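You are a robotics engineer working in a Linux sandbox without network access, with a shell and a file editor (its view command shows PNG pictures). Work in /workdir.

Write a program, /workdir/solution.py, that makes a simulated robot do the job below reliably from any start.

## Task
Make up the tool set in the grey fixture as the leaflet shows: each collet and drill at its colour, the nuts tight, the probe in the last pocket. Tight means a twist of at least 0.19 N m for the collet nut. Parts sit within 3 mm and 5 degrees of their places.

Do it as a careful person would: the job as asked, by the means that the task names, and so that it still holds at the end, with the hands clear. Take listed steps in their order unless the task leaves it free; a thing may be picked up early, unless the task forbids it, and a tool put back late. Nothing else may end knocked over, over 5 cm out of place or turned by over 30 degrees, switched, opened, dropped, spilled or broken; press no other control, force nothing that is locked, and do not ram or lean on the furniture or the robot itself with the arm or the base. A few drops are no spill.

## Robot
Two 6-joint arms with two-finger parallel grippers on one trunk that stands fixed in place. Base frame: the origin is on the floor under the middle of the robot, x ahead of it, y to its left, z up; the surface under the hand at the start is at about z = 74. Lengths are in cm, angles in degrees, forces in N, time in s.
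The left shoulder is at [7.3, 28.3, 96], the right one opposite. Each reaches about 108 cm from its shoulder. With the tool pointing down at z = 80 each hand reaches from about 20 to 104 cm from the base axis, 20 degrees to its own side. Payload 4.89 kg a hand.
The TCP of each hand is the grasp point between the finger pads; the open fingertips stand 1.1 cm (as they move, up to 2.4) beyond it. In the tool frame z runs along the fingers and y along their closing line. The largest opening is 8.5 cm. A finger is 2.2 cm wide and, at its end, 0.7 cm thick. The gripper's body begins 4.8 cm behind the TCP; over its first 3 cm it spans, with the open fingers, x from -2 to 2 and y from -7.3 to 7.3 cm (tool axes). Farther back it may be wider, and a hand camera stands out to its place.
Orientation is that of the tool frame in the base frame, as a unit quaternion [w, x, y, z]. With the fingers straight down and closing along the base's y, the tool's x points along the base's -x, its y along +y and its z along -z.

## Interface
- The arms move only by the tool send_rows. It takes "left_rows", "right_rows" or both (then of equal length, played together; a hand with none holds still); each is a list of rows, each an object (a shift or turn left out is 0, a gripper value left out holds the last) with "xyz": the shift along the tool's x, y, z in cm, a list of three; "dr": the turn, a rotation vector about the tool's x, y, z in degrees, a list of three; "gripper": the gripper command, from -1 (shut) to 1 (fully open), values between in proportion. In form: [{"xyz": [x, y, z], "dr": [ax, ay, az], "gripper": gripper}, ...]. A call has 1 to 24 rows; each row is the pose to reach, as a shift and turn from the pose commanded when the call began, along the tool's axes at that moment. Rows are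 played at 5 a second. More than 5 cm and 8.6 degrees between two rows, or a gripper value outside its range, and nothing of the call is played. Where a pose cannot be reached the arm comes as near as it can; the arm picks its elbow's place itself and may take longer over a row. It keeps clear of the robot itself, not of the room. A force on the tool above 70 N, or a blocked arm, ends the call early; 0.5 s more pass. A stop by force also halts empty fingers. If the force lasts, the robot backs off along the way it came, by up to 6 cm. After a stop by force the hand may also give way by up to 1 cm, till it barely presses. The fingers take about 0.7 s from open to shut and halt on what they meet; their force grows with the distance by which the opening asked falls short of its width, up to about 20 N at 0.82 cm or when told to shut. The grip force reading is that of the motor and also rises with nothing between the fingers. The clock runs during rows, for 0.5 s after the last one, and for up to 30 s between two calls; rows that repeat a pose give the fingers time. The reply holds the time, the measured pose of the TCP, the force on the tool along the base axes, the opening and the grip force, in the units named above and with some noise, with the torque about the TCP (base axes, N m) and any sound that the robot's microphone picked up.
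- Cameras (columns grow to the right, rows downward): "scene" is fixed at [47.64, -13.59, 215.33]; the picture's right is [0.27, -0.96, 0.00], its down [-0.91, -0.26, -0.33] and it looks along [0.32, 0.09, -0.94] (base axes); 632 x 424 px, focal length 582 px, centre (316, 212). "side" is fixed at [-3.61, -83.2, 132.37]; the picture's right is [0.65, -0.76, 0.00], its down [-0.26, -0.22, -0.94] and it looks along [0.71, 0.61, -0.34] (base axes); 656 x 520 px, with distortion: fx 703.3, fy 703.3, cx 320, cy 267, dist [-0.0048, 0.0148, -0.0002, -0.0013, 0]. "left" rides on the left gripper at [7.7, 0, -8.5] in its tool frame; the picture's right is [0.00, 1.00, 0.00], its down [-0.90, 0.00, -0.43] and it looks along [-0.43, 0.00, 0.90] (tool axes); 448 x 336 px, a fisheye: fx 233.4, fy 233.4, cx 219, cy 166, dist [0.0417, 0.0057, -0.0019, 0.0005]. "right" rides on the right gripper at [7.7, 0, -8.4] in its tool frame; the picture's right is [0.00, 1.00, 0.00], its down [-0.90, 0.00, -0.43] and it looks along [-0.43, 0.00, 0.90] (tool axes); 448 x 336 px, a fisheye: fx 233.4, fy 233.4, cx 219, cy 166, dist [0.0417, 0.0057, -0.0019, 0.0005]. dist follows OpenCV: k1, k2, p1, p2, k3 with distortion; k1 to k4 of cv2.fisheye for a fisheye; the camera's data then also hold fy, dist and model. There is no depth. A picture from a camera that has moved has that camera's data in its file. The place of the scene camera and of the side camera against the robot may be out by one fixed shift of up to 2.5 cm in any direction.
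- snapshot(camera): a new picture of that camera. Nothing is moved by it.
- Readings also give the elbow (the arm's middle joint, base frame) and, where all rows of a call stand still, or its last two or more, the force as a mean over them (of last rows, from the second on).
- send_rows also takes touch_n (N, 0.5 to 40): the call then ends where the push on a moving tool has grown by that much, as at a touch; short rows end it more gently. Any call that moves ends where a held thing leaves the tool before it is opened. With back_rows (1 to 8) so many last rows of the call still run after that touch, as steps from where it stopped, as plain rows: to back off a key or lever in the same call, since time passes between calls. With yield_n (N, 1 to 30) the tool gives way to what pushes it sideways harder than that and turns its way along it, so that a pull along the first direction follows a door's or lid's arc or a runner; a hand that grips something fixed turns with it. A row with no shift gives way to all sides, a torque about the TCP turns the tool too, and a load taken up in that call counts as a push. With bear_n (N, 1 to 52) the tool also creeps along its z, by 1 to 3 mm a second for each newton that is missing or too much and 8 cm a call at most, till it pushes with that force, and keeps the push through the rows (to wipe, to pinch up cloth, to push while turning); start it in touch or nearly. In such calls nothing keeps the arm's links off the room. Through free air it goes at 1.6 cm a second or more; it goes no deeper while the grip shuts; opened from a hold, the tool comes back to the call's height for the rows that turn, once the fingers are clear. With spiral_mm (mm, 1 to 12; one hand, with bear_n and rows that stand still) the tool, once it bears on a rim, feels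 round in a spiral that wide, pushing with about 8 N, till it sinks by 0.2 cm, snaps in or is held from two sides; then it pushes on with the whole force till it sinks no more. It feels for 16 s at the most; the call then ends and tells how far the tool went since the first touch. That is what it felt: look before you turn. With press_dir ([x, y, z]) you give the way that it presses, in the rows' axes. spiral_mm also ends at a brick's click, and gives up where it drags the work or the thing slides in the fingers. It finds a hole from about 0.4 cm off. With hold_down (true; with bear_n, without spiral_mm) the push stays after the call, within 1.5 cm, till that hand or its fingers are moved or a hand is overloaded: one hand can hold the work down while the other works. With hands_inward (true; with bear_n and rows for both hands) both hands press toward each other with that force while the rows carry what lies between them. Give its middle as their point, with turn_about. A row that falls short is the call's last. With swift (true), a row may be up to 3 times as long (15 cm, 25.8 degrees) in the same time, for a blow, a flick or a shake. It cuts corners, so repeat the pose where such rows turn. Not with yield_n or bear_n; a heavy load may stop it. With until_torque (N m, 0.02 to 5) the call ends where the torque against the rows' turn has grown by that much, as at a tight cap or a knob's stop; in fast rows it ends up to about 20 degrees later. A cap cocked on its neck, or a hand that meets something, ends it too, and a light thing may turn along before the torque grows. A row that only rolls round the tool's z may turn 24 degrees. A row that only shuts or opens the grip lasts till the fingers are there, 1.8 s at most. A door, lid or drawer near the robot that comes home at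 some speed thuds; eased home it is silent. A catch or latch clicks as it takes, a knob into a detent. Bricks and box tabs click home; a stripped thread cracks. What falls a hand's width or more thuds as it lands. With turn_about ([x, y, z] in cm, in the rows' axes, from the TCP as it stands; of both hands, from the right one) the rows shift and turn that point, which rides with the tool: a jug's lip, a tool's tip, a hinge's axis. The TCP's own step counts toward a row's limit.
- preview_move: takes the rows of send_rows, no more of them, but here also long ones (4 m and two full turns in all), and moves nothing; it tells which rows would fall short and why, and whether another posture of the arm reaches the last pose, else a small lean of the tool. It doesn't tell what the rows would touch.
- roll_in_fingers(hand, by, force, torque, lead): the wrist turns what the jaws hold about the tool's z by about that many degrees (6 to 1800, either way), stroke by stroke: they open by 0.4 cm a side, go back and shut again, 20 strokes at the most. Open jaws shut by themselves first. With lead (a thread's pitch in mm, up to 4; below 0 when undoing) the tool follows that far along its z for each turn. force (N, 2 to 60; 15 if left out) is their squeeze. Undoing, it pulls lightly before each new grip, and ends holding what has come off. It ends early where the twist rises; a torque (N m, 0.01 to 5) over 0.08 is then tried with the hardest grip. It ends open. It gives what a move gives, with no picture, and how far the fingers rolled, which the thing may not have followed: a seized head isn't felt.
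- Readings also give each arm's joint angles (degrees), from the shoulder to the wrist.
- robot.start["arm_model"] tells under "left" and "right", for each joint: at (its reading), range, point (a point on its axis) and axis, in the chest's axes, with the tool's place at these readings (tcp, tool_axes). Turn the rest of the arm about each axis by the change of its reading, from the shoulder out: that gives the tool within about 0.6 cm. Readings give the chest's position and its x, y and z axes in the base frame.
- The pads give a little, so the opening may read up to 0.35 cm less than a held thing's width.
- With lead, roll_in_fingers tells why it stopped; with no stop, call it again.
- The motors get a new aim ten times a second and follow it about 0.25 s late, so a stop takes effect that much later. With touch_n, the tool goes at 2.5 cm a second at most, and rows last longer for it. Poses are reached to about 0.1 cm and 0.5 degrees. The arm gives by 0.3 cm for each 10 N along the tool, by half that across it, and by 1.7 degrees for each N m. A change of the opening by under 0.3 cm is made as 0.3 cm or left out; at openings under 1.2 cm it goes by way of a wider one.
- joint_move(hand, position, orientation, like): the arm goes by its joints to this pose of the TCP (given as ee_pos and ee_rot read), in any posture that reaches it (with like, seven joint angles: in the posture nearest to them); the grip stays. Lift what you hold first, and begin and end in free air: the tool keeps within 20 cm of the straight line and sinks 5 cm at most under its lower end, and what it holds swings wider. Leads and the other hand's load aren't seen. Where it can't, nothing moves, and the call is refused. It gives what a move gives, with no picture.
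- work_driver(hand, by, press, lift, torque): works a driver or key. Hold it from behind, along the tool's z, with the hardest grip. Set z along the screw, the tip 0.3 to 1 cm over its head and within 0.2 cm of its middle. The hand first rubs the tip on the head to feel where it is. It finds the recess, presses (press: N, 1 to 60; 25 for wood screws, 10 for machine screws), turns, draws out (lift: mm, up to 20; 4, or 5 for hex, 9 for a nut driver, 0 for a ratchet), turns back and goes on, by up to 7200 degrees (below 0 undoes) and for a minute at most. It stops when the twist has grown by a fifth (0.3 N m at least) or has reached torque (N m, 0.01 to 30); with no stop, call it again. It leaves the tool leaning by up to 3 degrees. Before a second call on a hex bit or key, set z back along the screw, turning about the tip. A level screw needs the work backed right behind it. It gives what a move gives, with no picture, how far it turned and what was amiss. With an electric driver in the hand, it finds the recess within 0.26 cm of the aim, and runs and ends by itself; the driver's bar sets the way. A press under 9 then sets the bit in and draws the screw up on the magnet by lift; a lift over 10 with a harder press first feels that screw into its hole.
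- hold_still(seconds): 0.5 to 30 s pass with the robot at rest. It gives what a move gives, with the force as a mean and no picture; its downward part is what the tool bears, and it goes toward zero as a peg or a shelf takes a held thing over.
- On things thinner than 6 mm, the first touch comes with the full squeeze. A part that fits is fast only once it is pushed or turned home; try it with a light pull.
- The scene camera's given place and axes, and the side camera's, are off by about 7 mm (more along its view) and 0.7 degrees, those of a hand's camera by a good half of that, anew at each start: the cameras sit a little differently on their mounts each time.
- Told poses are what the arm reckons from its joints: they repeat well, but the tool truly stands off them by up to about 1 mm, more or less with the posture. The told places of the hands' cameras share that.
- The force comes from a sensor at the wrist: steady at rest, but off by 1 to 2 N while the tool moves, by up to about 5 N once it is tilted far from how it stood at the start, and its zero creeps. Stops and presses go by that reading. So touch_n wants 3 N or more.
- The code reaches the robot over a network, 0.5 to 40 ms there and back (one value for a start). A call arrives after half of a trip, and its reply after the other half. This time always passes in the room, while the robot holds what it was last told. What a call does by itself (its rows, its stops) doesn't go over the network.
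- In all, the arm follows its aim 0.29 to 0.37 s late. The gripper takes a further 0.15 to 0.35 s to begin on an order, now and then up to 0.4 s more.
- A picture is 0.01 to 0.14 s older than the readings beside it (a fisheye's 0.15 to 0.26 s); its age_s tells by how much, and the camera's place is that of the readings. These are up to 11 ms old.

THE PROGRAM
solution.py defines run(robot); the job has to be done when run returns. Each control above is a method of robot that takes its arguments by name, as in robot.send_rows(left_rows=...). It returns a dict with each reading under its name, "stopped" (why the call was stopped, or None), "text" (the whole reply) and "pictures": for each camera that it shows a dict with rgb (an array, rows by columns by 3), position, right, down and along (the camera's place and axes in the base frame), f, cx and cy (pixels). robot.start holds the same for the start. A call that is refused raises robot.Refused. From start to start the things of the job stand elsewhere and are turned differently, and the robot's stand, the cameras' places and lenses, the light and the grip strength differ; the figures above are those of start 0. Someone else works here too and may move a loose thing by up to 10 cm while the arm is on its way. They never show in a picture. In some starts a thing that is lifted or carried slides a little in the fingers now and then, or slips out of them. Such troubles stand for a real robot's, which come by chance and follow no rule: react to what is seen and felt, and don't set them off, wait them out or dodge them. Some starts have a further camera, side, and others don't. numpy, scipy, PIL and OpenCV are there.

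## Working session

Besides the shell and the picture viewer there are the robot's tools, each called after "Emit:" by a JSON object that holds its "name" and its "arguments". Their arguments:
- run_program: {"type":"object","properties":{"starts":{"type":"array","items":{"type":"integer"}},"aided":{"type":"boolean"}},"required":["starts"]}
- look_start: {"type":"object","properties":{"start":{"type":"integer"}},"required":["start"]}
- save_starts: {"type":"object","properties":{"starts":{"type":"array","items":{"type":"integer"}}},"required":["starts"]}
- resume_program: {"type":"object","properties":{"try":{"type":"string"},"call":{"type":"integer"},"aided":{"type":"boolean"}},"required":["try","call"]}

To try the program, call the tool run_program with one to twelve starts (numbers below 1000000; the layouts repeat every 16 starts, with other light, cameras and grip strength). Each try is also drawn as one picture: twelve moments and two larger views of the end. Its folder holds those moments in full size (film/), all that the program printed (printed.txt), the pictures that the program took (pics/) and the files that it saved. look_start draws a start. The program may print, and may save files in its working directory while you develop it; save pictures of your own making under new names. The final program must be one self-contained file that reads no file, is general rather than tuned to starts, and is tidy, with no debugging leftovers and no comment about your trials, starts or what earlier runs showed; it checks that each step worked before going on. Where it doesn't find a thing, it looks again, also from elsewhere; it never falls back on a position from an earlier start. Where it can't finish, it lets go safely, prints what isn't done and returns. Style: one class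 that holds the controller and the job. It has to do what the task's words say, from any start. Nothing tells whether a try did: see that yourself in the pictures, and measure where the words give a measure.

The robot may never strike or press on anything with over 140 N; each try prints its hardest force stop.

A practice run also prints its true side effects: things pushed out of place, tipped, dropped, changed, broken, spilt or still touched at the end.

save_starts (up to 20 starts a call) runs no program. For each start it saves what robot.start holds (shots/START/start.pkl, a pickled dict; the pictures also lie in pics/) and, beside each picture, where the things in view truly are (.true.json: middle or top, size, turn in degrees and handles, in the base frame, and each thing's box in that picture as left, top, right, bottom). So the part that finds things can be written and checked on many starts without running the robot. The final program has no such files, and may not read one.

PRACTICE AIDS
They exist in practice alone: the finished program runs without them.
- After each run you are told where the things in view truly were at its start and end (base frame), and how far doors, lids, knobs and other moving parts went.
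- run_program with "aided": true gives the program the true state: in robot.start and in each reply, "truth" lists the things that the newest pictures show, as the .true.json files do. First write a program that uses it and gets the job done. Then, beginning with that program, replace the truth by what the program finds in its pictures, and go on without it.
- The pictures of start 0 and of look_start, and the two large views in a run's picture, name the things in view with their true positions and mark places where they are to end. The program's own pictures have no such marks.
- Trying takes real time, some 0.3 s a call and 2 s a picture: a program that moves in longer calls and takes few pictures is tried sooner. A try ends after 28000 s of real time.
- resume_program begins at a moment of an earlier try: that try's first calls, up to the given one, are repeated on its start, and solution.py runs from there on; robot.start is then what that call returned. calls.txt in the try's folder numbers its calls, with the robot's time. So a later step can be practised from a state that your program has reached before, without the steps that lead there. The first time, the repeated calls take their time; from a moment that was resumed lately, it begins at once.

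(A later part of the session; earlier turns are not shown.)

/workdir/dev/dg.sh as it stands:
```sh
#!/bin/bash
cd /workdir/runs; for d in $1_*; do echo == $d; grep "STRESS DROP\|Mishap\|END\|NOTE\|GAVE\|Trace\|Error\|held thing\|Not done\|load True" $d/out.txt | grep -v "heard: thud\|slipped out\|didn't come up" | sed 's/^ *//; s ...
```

Emit:
{"name": "run_program", "arguments": {"starts": [108,109,110,111,112,113,114,115,116,117,118,119]}}

```text
start 108: the program ran to its end; ended at 3019 s after 940 calls; force stops 0; side effects: none; picture: runs/037_start108/film.png
truly, at the start (base frame, cm): collet holder middle [84.4, 39.6, 76.2], turned -34.0 degrees; red-topped collet middle [66.3, 0.6, 75.7], turned 31.0 degrees; red-banded drill middle [77.5, -13.0, 79.0], turned -90.0 degrees; collet holder middle [101.6, 31.2, 76.2], turned 53.0 degrees; blue-topped collet middle [83.9, 21.9, 75.7], turned 136.0 degrees; blue-banded drill middle [77.5, -23.0, 79.2], turned -90.0 degrees; collet holder middle [65.1, 27.3, 76.2], turned -149.0 degrees; green-topped collet middle [83.1, 1.5, 75.7], turned 91.0 degrees; green-banded drill middle [77.5, -8.0, 79.5], turned -90.0 degrees; collet holder middle [68.0, -44.2, 76.2], turned 174.0 degrees; yellow-topped collet middle [77.5, 12.0, 76.2], turned -90.0 degrees; yellow-banded drill middle [77.5, -18.0, 79.7], turned -90.0 degrees; setting probe middle [89.9, -27.9, 76.1], turned -11.0 degrees; collet nut middle [70.0, 14.1, 75.1], turned -116.0 degrees; collet nut middle [66.2, 6.7, 75.1], turned -150.0 degrees; collet nut middle [68.9, -9.2, 75.1], turned 10.0 degrees
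truly, at the end (base frame, cm): collet holder middle [90.0, -3.1, 81.0], turned -92.0 degrees; red-topped collet middle [90.0, 13.0, 86.5], turned 47.0 degrees; red-banded drill middle [90.0, 13.0, 88.0], turned -62.0 degrees; collet holder middle [90.0, -11.0, 81.0], turned -92.0 degrees; blue-topped collet middle [90.0, 4.9, 86.5], turned 16.0 degrees; blue-banded drill middle [90.0, 4.9, 88.2], turned -76.0 degrees; collet holder middle [90.0, 13.0, 81.0], turned 88.0 degrees; green-topped collet middle [90.0, -3.0, 86.5], turned 80.0 degrees; green-banded drill middle [90.0, -3.0, 88.5], turned -84.0 degrees; collet holder middle [90.0, 4.9, 81.0], turned 88.0 degrees; yellow-topped collet middle [90.0, -11.1, 86.5], turned -107.0 degrees; yellow-banded drill middle [90.0, -11.1, 88.7], turned -83.0 degrees; setting probe middle [90.0, -19.0, 84.1], turned -91.0 degrees; collet nut middle [90.0, 13.0, 87.3], turned -118.0 degrees; collet nut middle [90.0, 4.9, 87.3], turned -137.0 degrees; collet nut middle [90.0, -3.1, 87.3], turned 32.0 degrees

start 109: the program ran to its end; ended at 3008 s after 942 calls; force stops 0; side effects: none; picture: runs/037_start109/film.png
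truly, at the start (base frame, cm): collet holder middle [67.1, 38.4, 76.2], turned -69.0 degrees; red-topped collet middle [77.2, 18.5, 76.2], turned -89.0 degrees; red-banded drill middle [76.6, -4.8, 79.0], turned -97.0 degrees; collet holder middle [101.6, 23.6, 76.0], turned 81.0 degrees; blue-topped collet middle [70.7, 29.7, 75.7], turned -110.0 degrees; blue-banded drill middle [75.4, -14.7, 79.2], turned -97.0 degrees; collet holder middle [96.5, 45.1, 76.2], turned 105.0 degrees; green-topped collet middle [77.3, 13.5, 76.2], turned -89.0 degrees; green-banded drill middle [77.1, 0.2, 79.5], turned -97.0 degrees; collet holder middle [82.6, -37.9, 76.2], turned -127.0 degrees; yellow-topped collet middle [82.5, 19.4, 75.7], turned -3.0 degrees; yellow-banded drill middle [76.0, -9.7, 79.7], turned -97.0 degrees; setting probe middle [99.8, -27.9, 76.1], turned -117.0 degrees; collet nut middle [67.0, 23.0, 75.1], turned 80.0 degrees; collet nut middle [68.7, 13.8, 75.1], turned 67.0 degrees; collet nut middle [68.1, -1.2, 75.1], turned -56.0 degrees
truly, at the end (base frame, cm): collet holder middle [90.0, 7.1, 81.0], turned -92.0 degrees; red-topped collet middle [90.0, 23.0, 86.5], turned -63.0 degrees; red-banded drill middle [90.0, 23.0, 88.0], turned -107.0 degrees; collet holder middle [90.0, -1.0, 81.0], turned -92.0 degrees; blue-topped collet middle [90.0, 15.1, 86.5], turned -125.0 degrees; blue-banded drill middle [90.0, 15.1, 88.2], turned -82.0 degrees; collet holder middle [90.0, 22.9, 81.0], turned -92.0 degrees; green-topped collet middle [90.0, 7.1, 86.5], turned -101.0 degrees; green-banded drill middle [89.9, 7.1, 88.5], turned -103.0 degrees; collet holder middle [90.0, 15.1, 81.0], turned -92.0 degrees; yellow-topped collet middle [90.0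, -1.0, 86.5], turned -13.0 degrees; yellow-banded drill middle [90.0, -1.0, 88.7], turned -88.0 degrees; setting probe middle [90.0, -9.0, 84.1], turned -89.0 degrees; collet nut middle [90.0, 15.1, 87.3], turned 88.0 degrees; collet nut middle [90.0, 22.9, 87.3], turned 77.0 degrees; collet nut middle [90.0, 7.1, 87.3], turned -26.0 degrees

start 110: the program ran to its end; ended at 2844 s after 880 calls; force stops 0; side effects: none; picture: runs/037_start110/film.png
truly, at the start (base frame, cm): collet holder middle [99.9, 14.7, 76.2], turned -26.0 degrees; red-topped collet middle [72.7, -8.3, 75.7], turned -2.0 degrees; red-banded drill middle [80.2, -27.3, 79.0], turned -86.0 degrees; collet holder middle [74.8, 33.3, 76.2], turned -55.0 degrees; blue-topped collet middle [72.5, 9.4, 75.7], turned 129.0 degrees; blue-banded drill middle [80.9, -37.2, 79.2], turned -86.0 degrees; collet holder middle [67.0, 22.0, 76.2], turned -97.0 degrees; green-topped collet middle [80.1, -12.7, 75.7], turned 167.0 degrees; green-banded drill middle [79.9, -22.3, 79.5], turned -86.0 degrees; collet holder middle [81.8, -55.4, 76.2], turned 148.0 degrees; yellow-topped collet middle [82.4, -1.1, 75.7], turned 134.0 degrees; yellow-banded drill middle [80.6, -32.2, 79.7], turned -86.0 degrees; setting probe middle [102.8, -46.7, 76.1], turned 40.0 degrees; collet nut middle [65.8, 1.9, 75.1], turned -122.0 degrees; collet nut middle [67.5, -9.6, 75.1], turned 179.0 degrees; collet nut middle [70.0, -18.0, 75.1], turned -128.0 degrees
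truly, at the end (base frame, cm): collet holder middle [90.0, 3.1, 81.0], turned 88.0 degrees; red-topped collet middle [90.0, 3.1, 86.5], turned 3.0 degrees; red-banded drill middle [89.9, 3.1, 88.0], turned -55.0 degrees; collet holder middle [90.0, -4.9, 81.0], turned -92.0 degrees; blue-topped collet middle [90.0, -4.9, 86.5], turned 114.0 degrees; blue-banded drill middle [90.0, -4.9, 88.2], turned -78.0 degrees; collet holder middle [90.0, -13.1, 81.0], turned -92.0 degrees; green-topped collet middle [90.0, -13.1, 86.5], turned 135.0 degrees; green-banded drill middle [90.0, -13.1, 88.5], turned -77.0 degrees; collet holder middle [90.0, -21.0, 81.0], turned -92.0 degrees; yellow-topped collet middle [90.0, -21.0, 86.5], turned 118.0 degrees; yellow-banded drill middle [90.0, -21.0, 88.7], turned -79.0 degrees; setting probe middle [90.0, -29.0, 84.1], turned -89.0 degrees; collet nut middle [90.0, 3.1, 87.3], turned -100.0 degrees; collet nut middle [90.0, -4.9, 87.3], turned 156.0 degrees; collet nut middle [90.0, -13.1, 87.3], turned -141.0 degrees

start 111: the simulator could not run this start; take another

start 112: the program ran to its end; ended at 3339 s after 1081 calls; force stops 0; side effects: none; picture: runs/037_start112/film.png
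truly, at the start (base frame, cm): collet holder middle [106.5, 30.6, 76.2], turned 78.0 degrees; red-topped collet middle [77.4, 5.5, 76.2], turned -90.0 degrees; red-banded drill middle [77.5, -13.3, 79.0], turned -92.0 degrees; collet holder middle [94.4, 23.9, 76.3], turned -75.0 degrees; blue-topped collet middle [81.7, 19.1, 75.7], turned -152.0 degrees; blue-banded drill middle [77.0, -23.3, 79.2], turned -92.0 degrees; collet holder middle [87.5, 41.2, 76.2], turned -91.0 degrees; green-topped collet middle [72.5, -1.9, 75.1], turned -97.0 degrees; green-banded drill middle [77.7, -8.3, 79.5], turned -92.0 degrees; collet holder middle [88.2, -27.1, 76.2], turned -1.0 degrees; yellow-topped collet middle [83.4, 4.8, 75.7], turned 6.0 degrees; yellow-banded drill middle [77.3, -18.3, 79.7], turned -92.0 degrees; setting probe middle [103.5, -37.5, 76.1], turned 57.0 degrees; collet nut middle [68.1, 13.6, 75.1], turned 124.0 degrees; collet nut middle [68.0, 3.1, 75.1], turned -85.0 degrees; collet nut middle [70.0, -9.2, 75.1], turned -86.0 degrees
truly, at the end (base frame, cm): collet holder middle [90.0, -3.0, 81.0], turned -92.0 degrees; red-topped collet middle [90.0, 12.9, 86.5], turned -83.0 degrees; red-banded drill middle [90.0, 12.9, 88.0], turned -55.0 degrees; collet holder middle [90.0, 12.9, 81.0], turned 88.0 degrees; blue-topped collet middle [90.0, 4.9, 86.5], turned -169.0 degrees; blue-banded drill middle [90.0, 5.0, 88.2], turned -79.0 degrees; collet holder middle [90.0, 5.0, 81.0], turned -92.0 degrees; green-topped collet middle [90.0, -3.0, 86.5], turned 28.0 degrees; green-banded drill middle [90.0, -3.0, 88.5], turned -86.0 degrees; collet holder middle [90.0, -10.9, 81.0], turned -92.0 degrees; yellow-topped collet middle [90.0,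 -10.9, 86.5], turned -18.0 degrees; yellow-banded drill middle [90.1, -10.9, 88.7], turned -89.0 degrees; setting probe middle [90.0, -19.0, 84.1], turned -90.0 degrees; collet nut middle [90.0, -10.9, 87.3], turned -58.0 degrees; collet nut middle [90.0, 12.9, 87.3], turned -77.0 degrees; collet nut middle [90.0, 5.0, 87.3], turned -63.0 degrees

start 113: the program ran to its end; ended at 3735 s after 1241 calls; force stops 0; side effects: none; picture: runs/037_start113/film.png
truly, at the start (base frame, cm): collet holder middle [81.3, 44.5, 76.2], turned 10.0 degrees; red-topped collet middle [82.5, 12.0, 76.2], turned -90.0 degrees; red-banded drill middle [84.1, -7.5, 79.0], turned -87.0 degrees; collet holder middle [75.0, 25.6, 76.2], turned -67.0 degrees; blue-topped collet middle [86.8, 22.5, 75.7], turned 151.0 degrees; blue-banded drill middle [84.6, -17.5, 79.2], turned -87.0 degrees; collet holder middle [96.2, 27.7, 76.1], turned -112.0 degrees; green-topped collet middle [74.4, 0.2, 75.7], turned 112.0 degrees; green-banded drill middle [83.8, -2.5, 79.5], turned -87.0 degrees; collet holder middle [83.0, -42.1, 76.2], turned -20.0 degrees; yellow-topped collet middle [76.6, 6.2, 75.7], turned -112.0 degrees; yellow-banded drill middle [84.4, -12.5, 79.7], turned -87.0 degrees; setting probe middle [101.8, -39.3, 76.1], turned -116.0 degrees; collet nut middle [71.4, 16.8, 75.1], turned 173.0 degrees; collet nut middle [70.5, 5.7, 75.1], turned -84.0 degrees; collet nut middle [71.2, -6.2, 75.1], turned -94.0 degrees
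truly, at the end (base frame, cm): collet holder middle [95.0, -6.1, 81.0], turned -91.0 degrees; red-topped collet middle [95.0, 18.0, 86.5], turned -101.0 degrees; red-banded drill middle [95.0, 18.0, 88.0], turned -100.0 degrees; collet holder middle [95.0, 10.0, 81.0], turned -92.0 degrees; blue-topped collet middle [95.0, 10.0, 86.5], turned 140.0 degrees; blue-banded drill middle [95.0, 10.0, 88.2], turned -73.0 degrees; collet holder middle [95.0, 18.0, 81.0], turned -92.0 degrees; green-topped collet middle [95.0, 2.1, 86.5], turned 99.0 degrees; green-banded drill middle [95.0, 2.1, 88.5], turned -84.0 degrees; collet holder middle [95.0, 2.0, 81.0], turned -92.0 degrees; yellow-topped collet middle [95.0, -6.1, 86.5], turned -125.0 degrees; yellow-banded drill middle [95.0, -6.1, 88.7], turned -79.0 degrees; setting probe middle [95.0, -14.0, 84.1], turned -91.0 degrees; collet nut middle [95.0, 18.0, 87.3], turned 179.0 degrees; collet nut middle [95.0, 10.0, 87.3], turned -70.0 degrees; collet nut middle [95.0, -6.1, 87.3], turned -88.0 degrees

start 114: the simulator could not run this start; take another

start 115: the simulator could not run this start; take another

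start 116: the program ran to its end; ended at 3114 s after 1056 calls; force stops 0; side effects: none; picture: runs/037_start116/film.png
truly, at the start (base frame, cm): collet holder middle [101.3, 21.0, 76.2], turned 83.0 degrees; red-topped collet middle [81.3, 10.5, 76.2], turned -84.0 degrees; red-banded drill middle [82.3, -10.7, 79.0], turned -89.0 degrees; collet holder middle [85.0, 39.1, 80.6], turned -179.0 degrees; blue-topped collet middle [79.2, 29.3, 75.7], turned -129.0 degrees; blue-banded drill middle [82.4, -20.7, 79.2], turned -89.0 degrees; collet holder middle [87.3, 51.2, 76.2], turned 72.0 degrees; green-topped collet middle [84.8, 0.6, 75.7], turned 177.0 degrees; green-banded drill middle [82.2, -5.7, 79.5], turned -89.0 degrees; collet holder middle [82.8, -42.2, 76.2], turned 0.0 degrees; yellow-topped collet middle [80.8, 15.4, 76.2], turned -84.0 degrees; yellow-banded drill middle [82.3, -15.7, 79.7], turned -89.0 degrees; setting probe middle [95.3, -24.2, 76.2], turned 86.0 degrees; collet nut middle [72.7, 19.7, 75.1], turned -68.0 degrees; collet nut middle [73.1, 8.5, 75.1], turned -139.0 degrees; collet nut middle [69.5, -1.6, 75.1], turned -17.0 degrees
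truly, at the end (base frame, cm): collet holder middle [95.0, 1.9, 81.0], turned -92.0 degrees; red-topped collet middle [95.0, 17.9, 86.5], turned -62.0 degrees; red-banded drill middle [95.0, 17.9, 88.0], turned -119.0 degrees; collet holder middle [95.0, 17.9, 81.0], turned 88.0 degrees; blue-topped collet middle [95.0, 9.9, 86.5], turned -151.0 degrees; blue-banded drill middle [95.0, 9.9, 88.2], turned -113.0 degrees; collet holder middle [95.0, 9.9, 81.0], turned -92.0 degrees; green-topped collet middle [95.0, 1.9, 86.5], turned 172.0 degrees; green-banded drill middle [95.0, 1.9, 88.5], turned -82.0 degrees; collet holder middle [95.0, -6.0, 81.0], turned -92.0 degrees; yellow-topped collet middle [95.0, -6.0, 86.5], turned -109.0 degrees; yellow-banded drill middle [95.0, -6.0, 88.7], turned -84.0 degrees; setting probe middle [95.0, -14.0, 84.1], turned -92.0 degrees; collet nut middle [95.0, 17.9, 87.3], turned -87.0 degrees; collet nut middle [95.0, 9.9, 87.3], turned -141.0 degrees; collet nut middle [95.0, -6.0, 87.3], turned -32.0 degrees

start 117: the program ran to its end; ended at 2674 s after 841 calls; force stops 0; side effects: none; picture: runs/037_start117/film.png
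truly, at the start (base frame, cm): collet holder middle [64.8, 28.9, 76.2], turned -73.0 degrees; red-topped collet middle [82.0, 13.0, 75.7], turned 36.0 degrees; red-banded drill middle [78.1, -9.1, 79.0], turned -91.0 degrees; collet holder middle [84.8, 42.6, 76.2], turned -20.0 degrees; blue-topped collet middle [83.8, 27.6, 75.7], turned -83.0 degrees; blue-banded drill middle [77.8, -19.1, 79.2], turned -91.0 degrees; collet holder middle [68.7, 44.6, 76.2], turned 148.0 degrees; green-topped collet middle [77.2, 1.5, 75.1], turned -7.0 degrees; green-banded drill middle [78.2, -4.1, 79.5], turned -91.0 degrees; collet holder middle [75.7, -44.8, 76.2], turned -177.0 degrees; yellow-topped collet middle [71.7, 22.8, 75.7], turned -3.0 degrees; yellow-banded drill middle [78.0, -14.1, 79.7], turned -91.0 degrees; setting probe middle [103.7, -32.7, 76.1], turned 52.0 degrees; collet nut middle [70.1, 12.3, 75.1], turned -112.0 degrees; collet nut middle [66.4, 4.5, 75.1], turned -39.0 degrees; collet nut middle [66.7, -3.0, 75.1], turned -70.0 degrees
truly, at the end (base frame, cm): collet holder middle [90.0, 9.9, 81.0], turned -92.0 degrees; red-topped collet middle [90.0, 17.9, 86.5], turned 43.0 degrees; red-banded drill middle [90.0, 17.9, 88.0], turned -107.0 degrees; collet holder middle [90.0, -6.1, 81.0], turned -92.0 degrees; blue-topped collet middle [90.0, 9.9, 86.5], turned 170.0 degrees; blue-banded drill middle [90.0, 9.9, 88.3], turned -78.0 degrees; collet holder middle [90.0, 17.9, 81.0], turned -92.0 degrees; green-topped collet middle [90.0, 2.0, 86.5], turned 114.0 degrees; green-banded drill middle [90.0, 2.0, 88.5], turned -82.0 degrees; collet holder middle [90.0, 1.9, 81.0], turned -91.0 degrees; yellow-topped collet middle [90.0, -6.1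, 86.5], turned -20.0 degrees; yellow-banded drill middle [90.0, -6.1, 88.7], turned -84.0 degrees; setting probe middle [90.0, -14.1, 84.1], turned -91.0 degrees; collet nut middle [90.0, 17.9, 87.3], turned -105.0 degrees; collet nut middle [90.0, 9.9, 87.3], turned -26.0 degrees; collet nut middle [90.0, 1.9, 87.3], turned -49.0 degrees

start 118: the program ran to its end; ended at 2991 s after 925 calls; force stops 0; side effects: none; picture: runs/037_start118/film.png
truly, at the start (base frame, cm): collet holder middle [69.4, 41.5, 76.2], turned 61.0 degrees; red-topped collet middle [80.9, 3.6, 75.7], turned 12.0 degrees; red-banded drill middle [77.8, -14.2, 79.0], turned -102.0 degrees; collet holder middle [101.8, 39.1, 76.2], turned -26.0 degrees; blue-topped collet middle [81.8, 17.5, 75.7], turned 104.0 degrees; blue-banded drill middle [75.7, -24.0, 79.2], turned -102.0 degrees; collet holder middle [82.4, 38.1, 76.0], turned 177.0 degrees; green-topped collet middle [75.2, 3.6, 76.2], turned -92.0 degrees; green-banded drill middle [78.9, -9.3, 79.5], turned -102.0 degrees; collet holder middle [71.1, -44.5, 76.2], turned 36.0 degrees; yellow-topped collet middle [70.9, 14.0, 75.1], turned -71.0 degrees; yellow-banded drill middle [76.8, -19.1, 79.7], turned -102.0 degrees; setting probe middle [95.8, -28.1, 76.2], turned 61.0 degrees; collet nut middle [66.3, 11.7, 75.1], turned -23.0 degrees; collet nut middle [66.2, 3.4, 75.1], turned 111.0 degrees; collet nut middle [65.5, -6.7, 75.1], turned 43.0 degrees
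truly, at the end (base frame, cm): collet holder middle [90.0, 13.1, 81.0], turned -92.0 degrees; red-topped collet middle [90.0, 13.1, 86.5], turned 26.0 degrees; red-banded drill middle [89.9, 13.1, 88.0], turned -109.0 degrees; collet holder middle [90.0, -10.9, 81.0], turned -92.0 degrees; blue-topped collet middle [90.0, 5.1, 86.5], turned 97.0 degrees; blue-banded drill middle [90.0, 5.1, 88.2], turned -90.0 degrees; collet holder middle [90.0, 5.1, 81.0], turned -92.0 degrees; green-topped collet middle [90.0, -2.9, 86.5], turned -99.0 degrees; green-banded drill middle [90.0, -2.9, 88.5], turned -92.0 degrees; collet holder middle [90.0, -3.0, 81.0], turned -92.0 degrees; yellow-topped collet middle [90.0, -10.9, 86.5], turned 149.0 degrees; yellow-banded drill middle [90.0, -10.9, 88.7], turned -98.0 degrees; setting probe middle [90.0, -19.0, 84.1], turned 89.0 degrees; collet nut middle [90.0, 13.1, 87.3], turned -3.0 degrees; collet nut middle [90.0, 5.1, 87.3], turned 126.0 degrees; collet nut middle [90.0, -3.0, 87.3], turned 65.0 degrees

start 119: the simulator could not run this start; take another
```

```bash
cd /workdir; ls runs | grep 037; for s in 111 114 115 119; do ls -la runs/037_start$s 2>&1 | head -8; tail -3 runs/037_start$s/out.txt 2>/dev/null | cut -c1-160; done; dev/dg.sh 037 2>&1; free -m; df -h /workdir | tail -1
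```

```text
037_start108
037_start109
037_start110
037_start111
037_start112
037_start113
037_start114
037_start115
037_start116
037_start117
037_start118
037_start119
total 140
drwxr-xr-x   4 agent agent   4096 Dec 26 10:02 .
drwxr-xr-x 120 agent agent   4096 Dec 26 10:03 ..
drwxr-xr-x   2 agent agent   4096 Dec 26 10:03 .link
-rw-r--r--   1 agent agent     38 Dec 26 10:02 out.txt
drwxr-xr-x   2 agent agent   4096 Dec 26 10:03 pics
-rw-r--r--   1 agent agent      0 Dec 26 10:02 printed.txt
-rw-r--r--   1 agent agent 122336 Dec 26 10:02 solution.py
START 0.0
#0 t0 let_go 
#0 t0 survey 
total 140
drwxr-xr-x   4 agent agent   4096 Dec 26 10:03 .
drwxr-xr-x 120 agent agent   4096 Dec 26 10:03 ..
drwxr-xr-x   2 agent agent   4096 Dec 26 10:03 .link
-rw-r--r--   1 agent agent     38 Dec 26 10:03 out.txt
drwxr-xr-x   2 agent agent   4096 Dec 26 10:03 pics
-rw-r--r--   1 agent agent      0 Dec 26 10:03 printed.txt
-rw-r--r--   1 agent agent 122336 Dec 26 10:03 solution.py
START 0.0
#0 t0 let_go 
#0 t0 survey 
total 140
drwxr-xr-x   4 agent agent   4096 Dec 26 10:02 .
drwxr-xr-x 120 agent agent   4096 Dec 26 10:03 ..
drwxr-xr-x   2 agent agent   4096 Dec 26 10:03 .link
-rw-r--r--   1 agent agent     38 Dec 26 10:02 out.txt
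drwxr-xr-x   2 agent agent   4096 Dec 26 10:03 pics
-rw-r--r--   1 agent agent      0 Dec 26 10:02 printed.txt
-rw-r--r--   1 agent agent 122336 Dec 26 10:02 solution.py
START 0.0
#0 t0 let_go 
#0 t0 survey 
total 140
drwxr-xr-x   4 agent agent   4096 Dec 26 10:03 .
drwxr-xr-x 120 agent agent   4096 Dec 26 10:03 ..
drwxr-xr-x   2 agent agent   4096 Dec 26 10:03 .link
-rw-r--r--   1 agent agent     38 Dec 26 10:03 out.txt
drwxr-xr-x   2 agent agent   4096 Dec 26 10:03 pics
-rw-r--r--   1 agent agent      0 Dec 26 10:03 printed.txt
-rw-r--r--   1 agent agent 122336 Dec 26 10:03 solution.py
START 0.0
#0 t0 let_go 
#0 t0 survey 
== 037_start108
END calls 940 sim 3019.0 real 3124 cpu 351 mem 399
 0.11  0.38] 7 0.15 0.4 ]  0.29  0.43]  0.05  0.33] 
== 037_start109
Mishap: the blue collet isn't where it was.
END calls 942 sim 3007.5 real 3361 cpu 490 mem 401
3 0.03 0.38] 1 0.14 0.43]  0.12  0.42] 3 0.15 0.6 ] 
== 037_start110
#121 load True holder[91.04 -5.11 90.64]t29 w4.58
#160 load True holder[ 90.4  -12.44  90.05]t13 w4.55
END calls 880 sim 2844.5 real 3184 cpu 417 mem 400
3 0.02 0.33]  0.29  0.43] 1 0.07 0.43] -0.02  0.36] 
== 037_start111

== 037_start112
#572 SLIP
END calls 1081 sim 3339.4 real 3473 cpu 481 mem 396
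9 0.05 0.56] 2 0.2  0.38]  0.08  0.71]  0.09  0.72] 
== 037_start113
Mishap: the holder can't be put down as it is held.
#269 load True holder[95.21  2.74 90.28]t15 w4.55
#354 SLIP
#481 SLIP
Mishap: the nut isn't where it was.
END calls 1241 sim 3735.3 real 3632 cpu 518 mem 395
5 0.04 0.64]  0.07  0.39]  0.11  0.32] -0.03  0.36] 
== 037_start114

== 037_start115

== 037_start116
Mishap: the green collet isn't where it was.
END calls 1056 sim 3114.2 real 3234 cpu 387 mem 390
 0.25  0.48] 6 0.19 0.51]  0.28  0.49]  0.05  0.66] 
== 037_start117
END calls 841 sim 2673.6 real 2882 cpu 309 mem 360
1 0.05 0.35]  0.19  0.27] 9 0.07 0.35]  0.13  0.41] 
== 037_start118
#474 SLIP
END calls 925 sim 2990.6 real 3031 cpu 392 mem 373
1 0.02 0.48] 4 0.03 0.4 ] 8 0.27 0.35] 5 0.31 0.31] 
== 037_start119

               total        used        free      shared  buff/cache   available
Mem:            3984         413        3252          13         571        3571
Swap:              0           0           0
/dev/vda        252G   11G   71G  14% /
```

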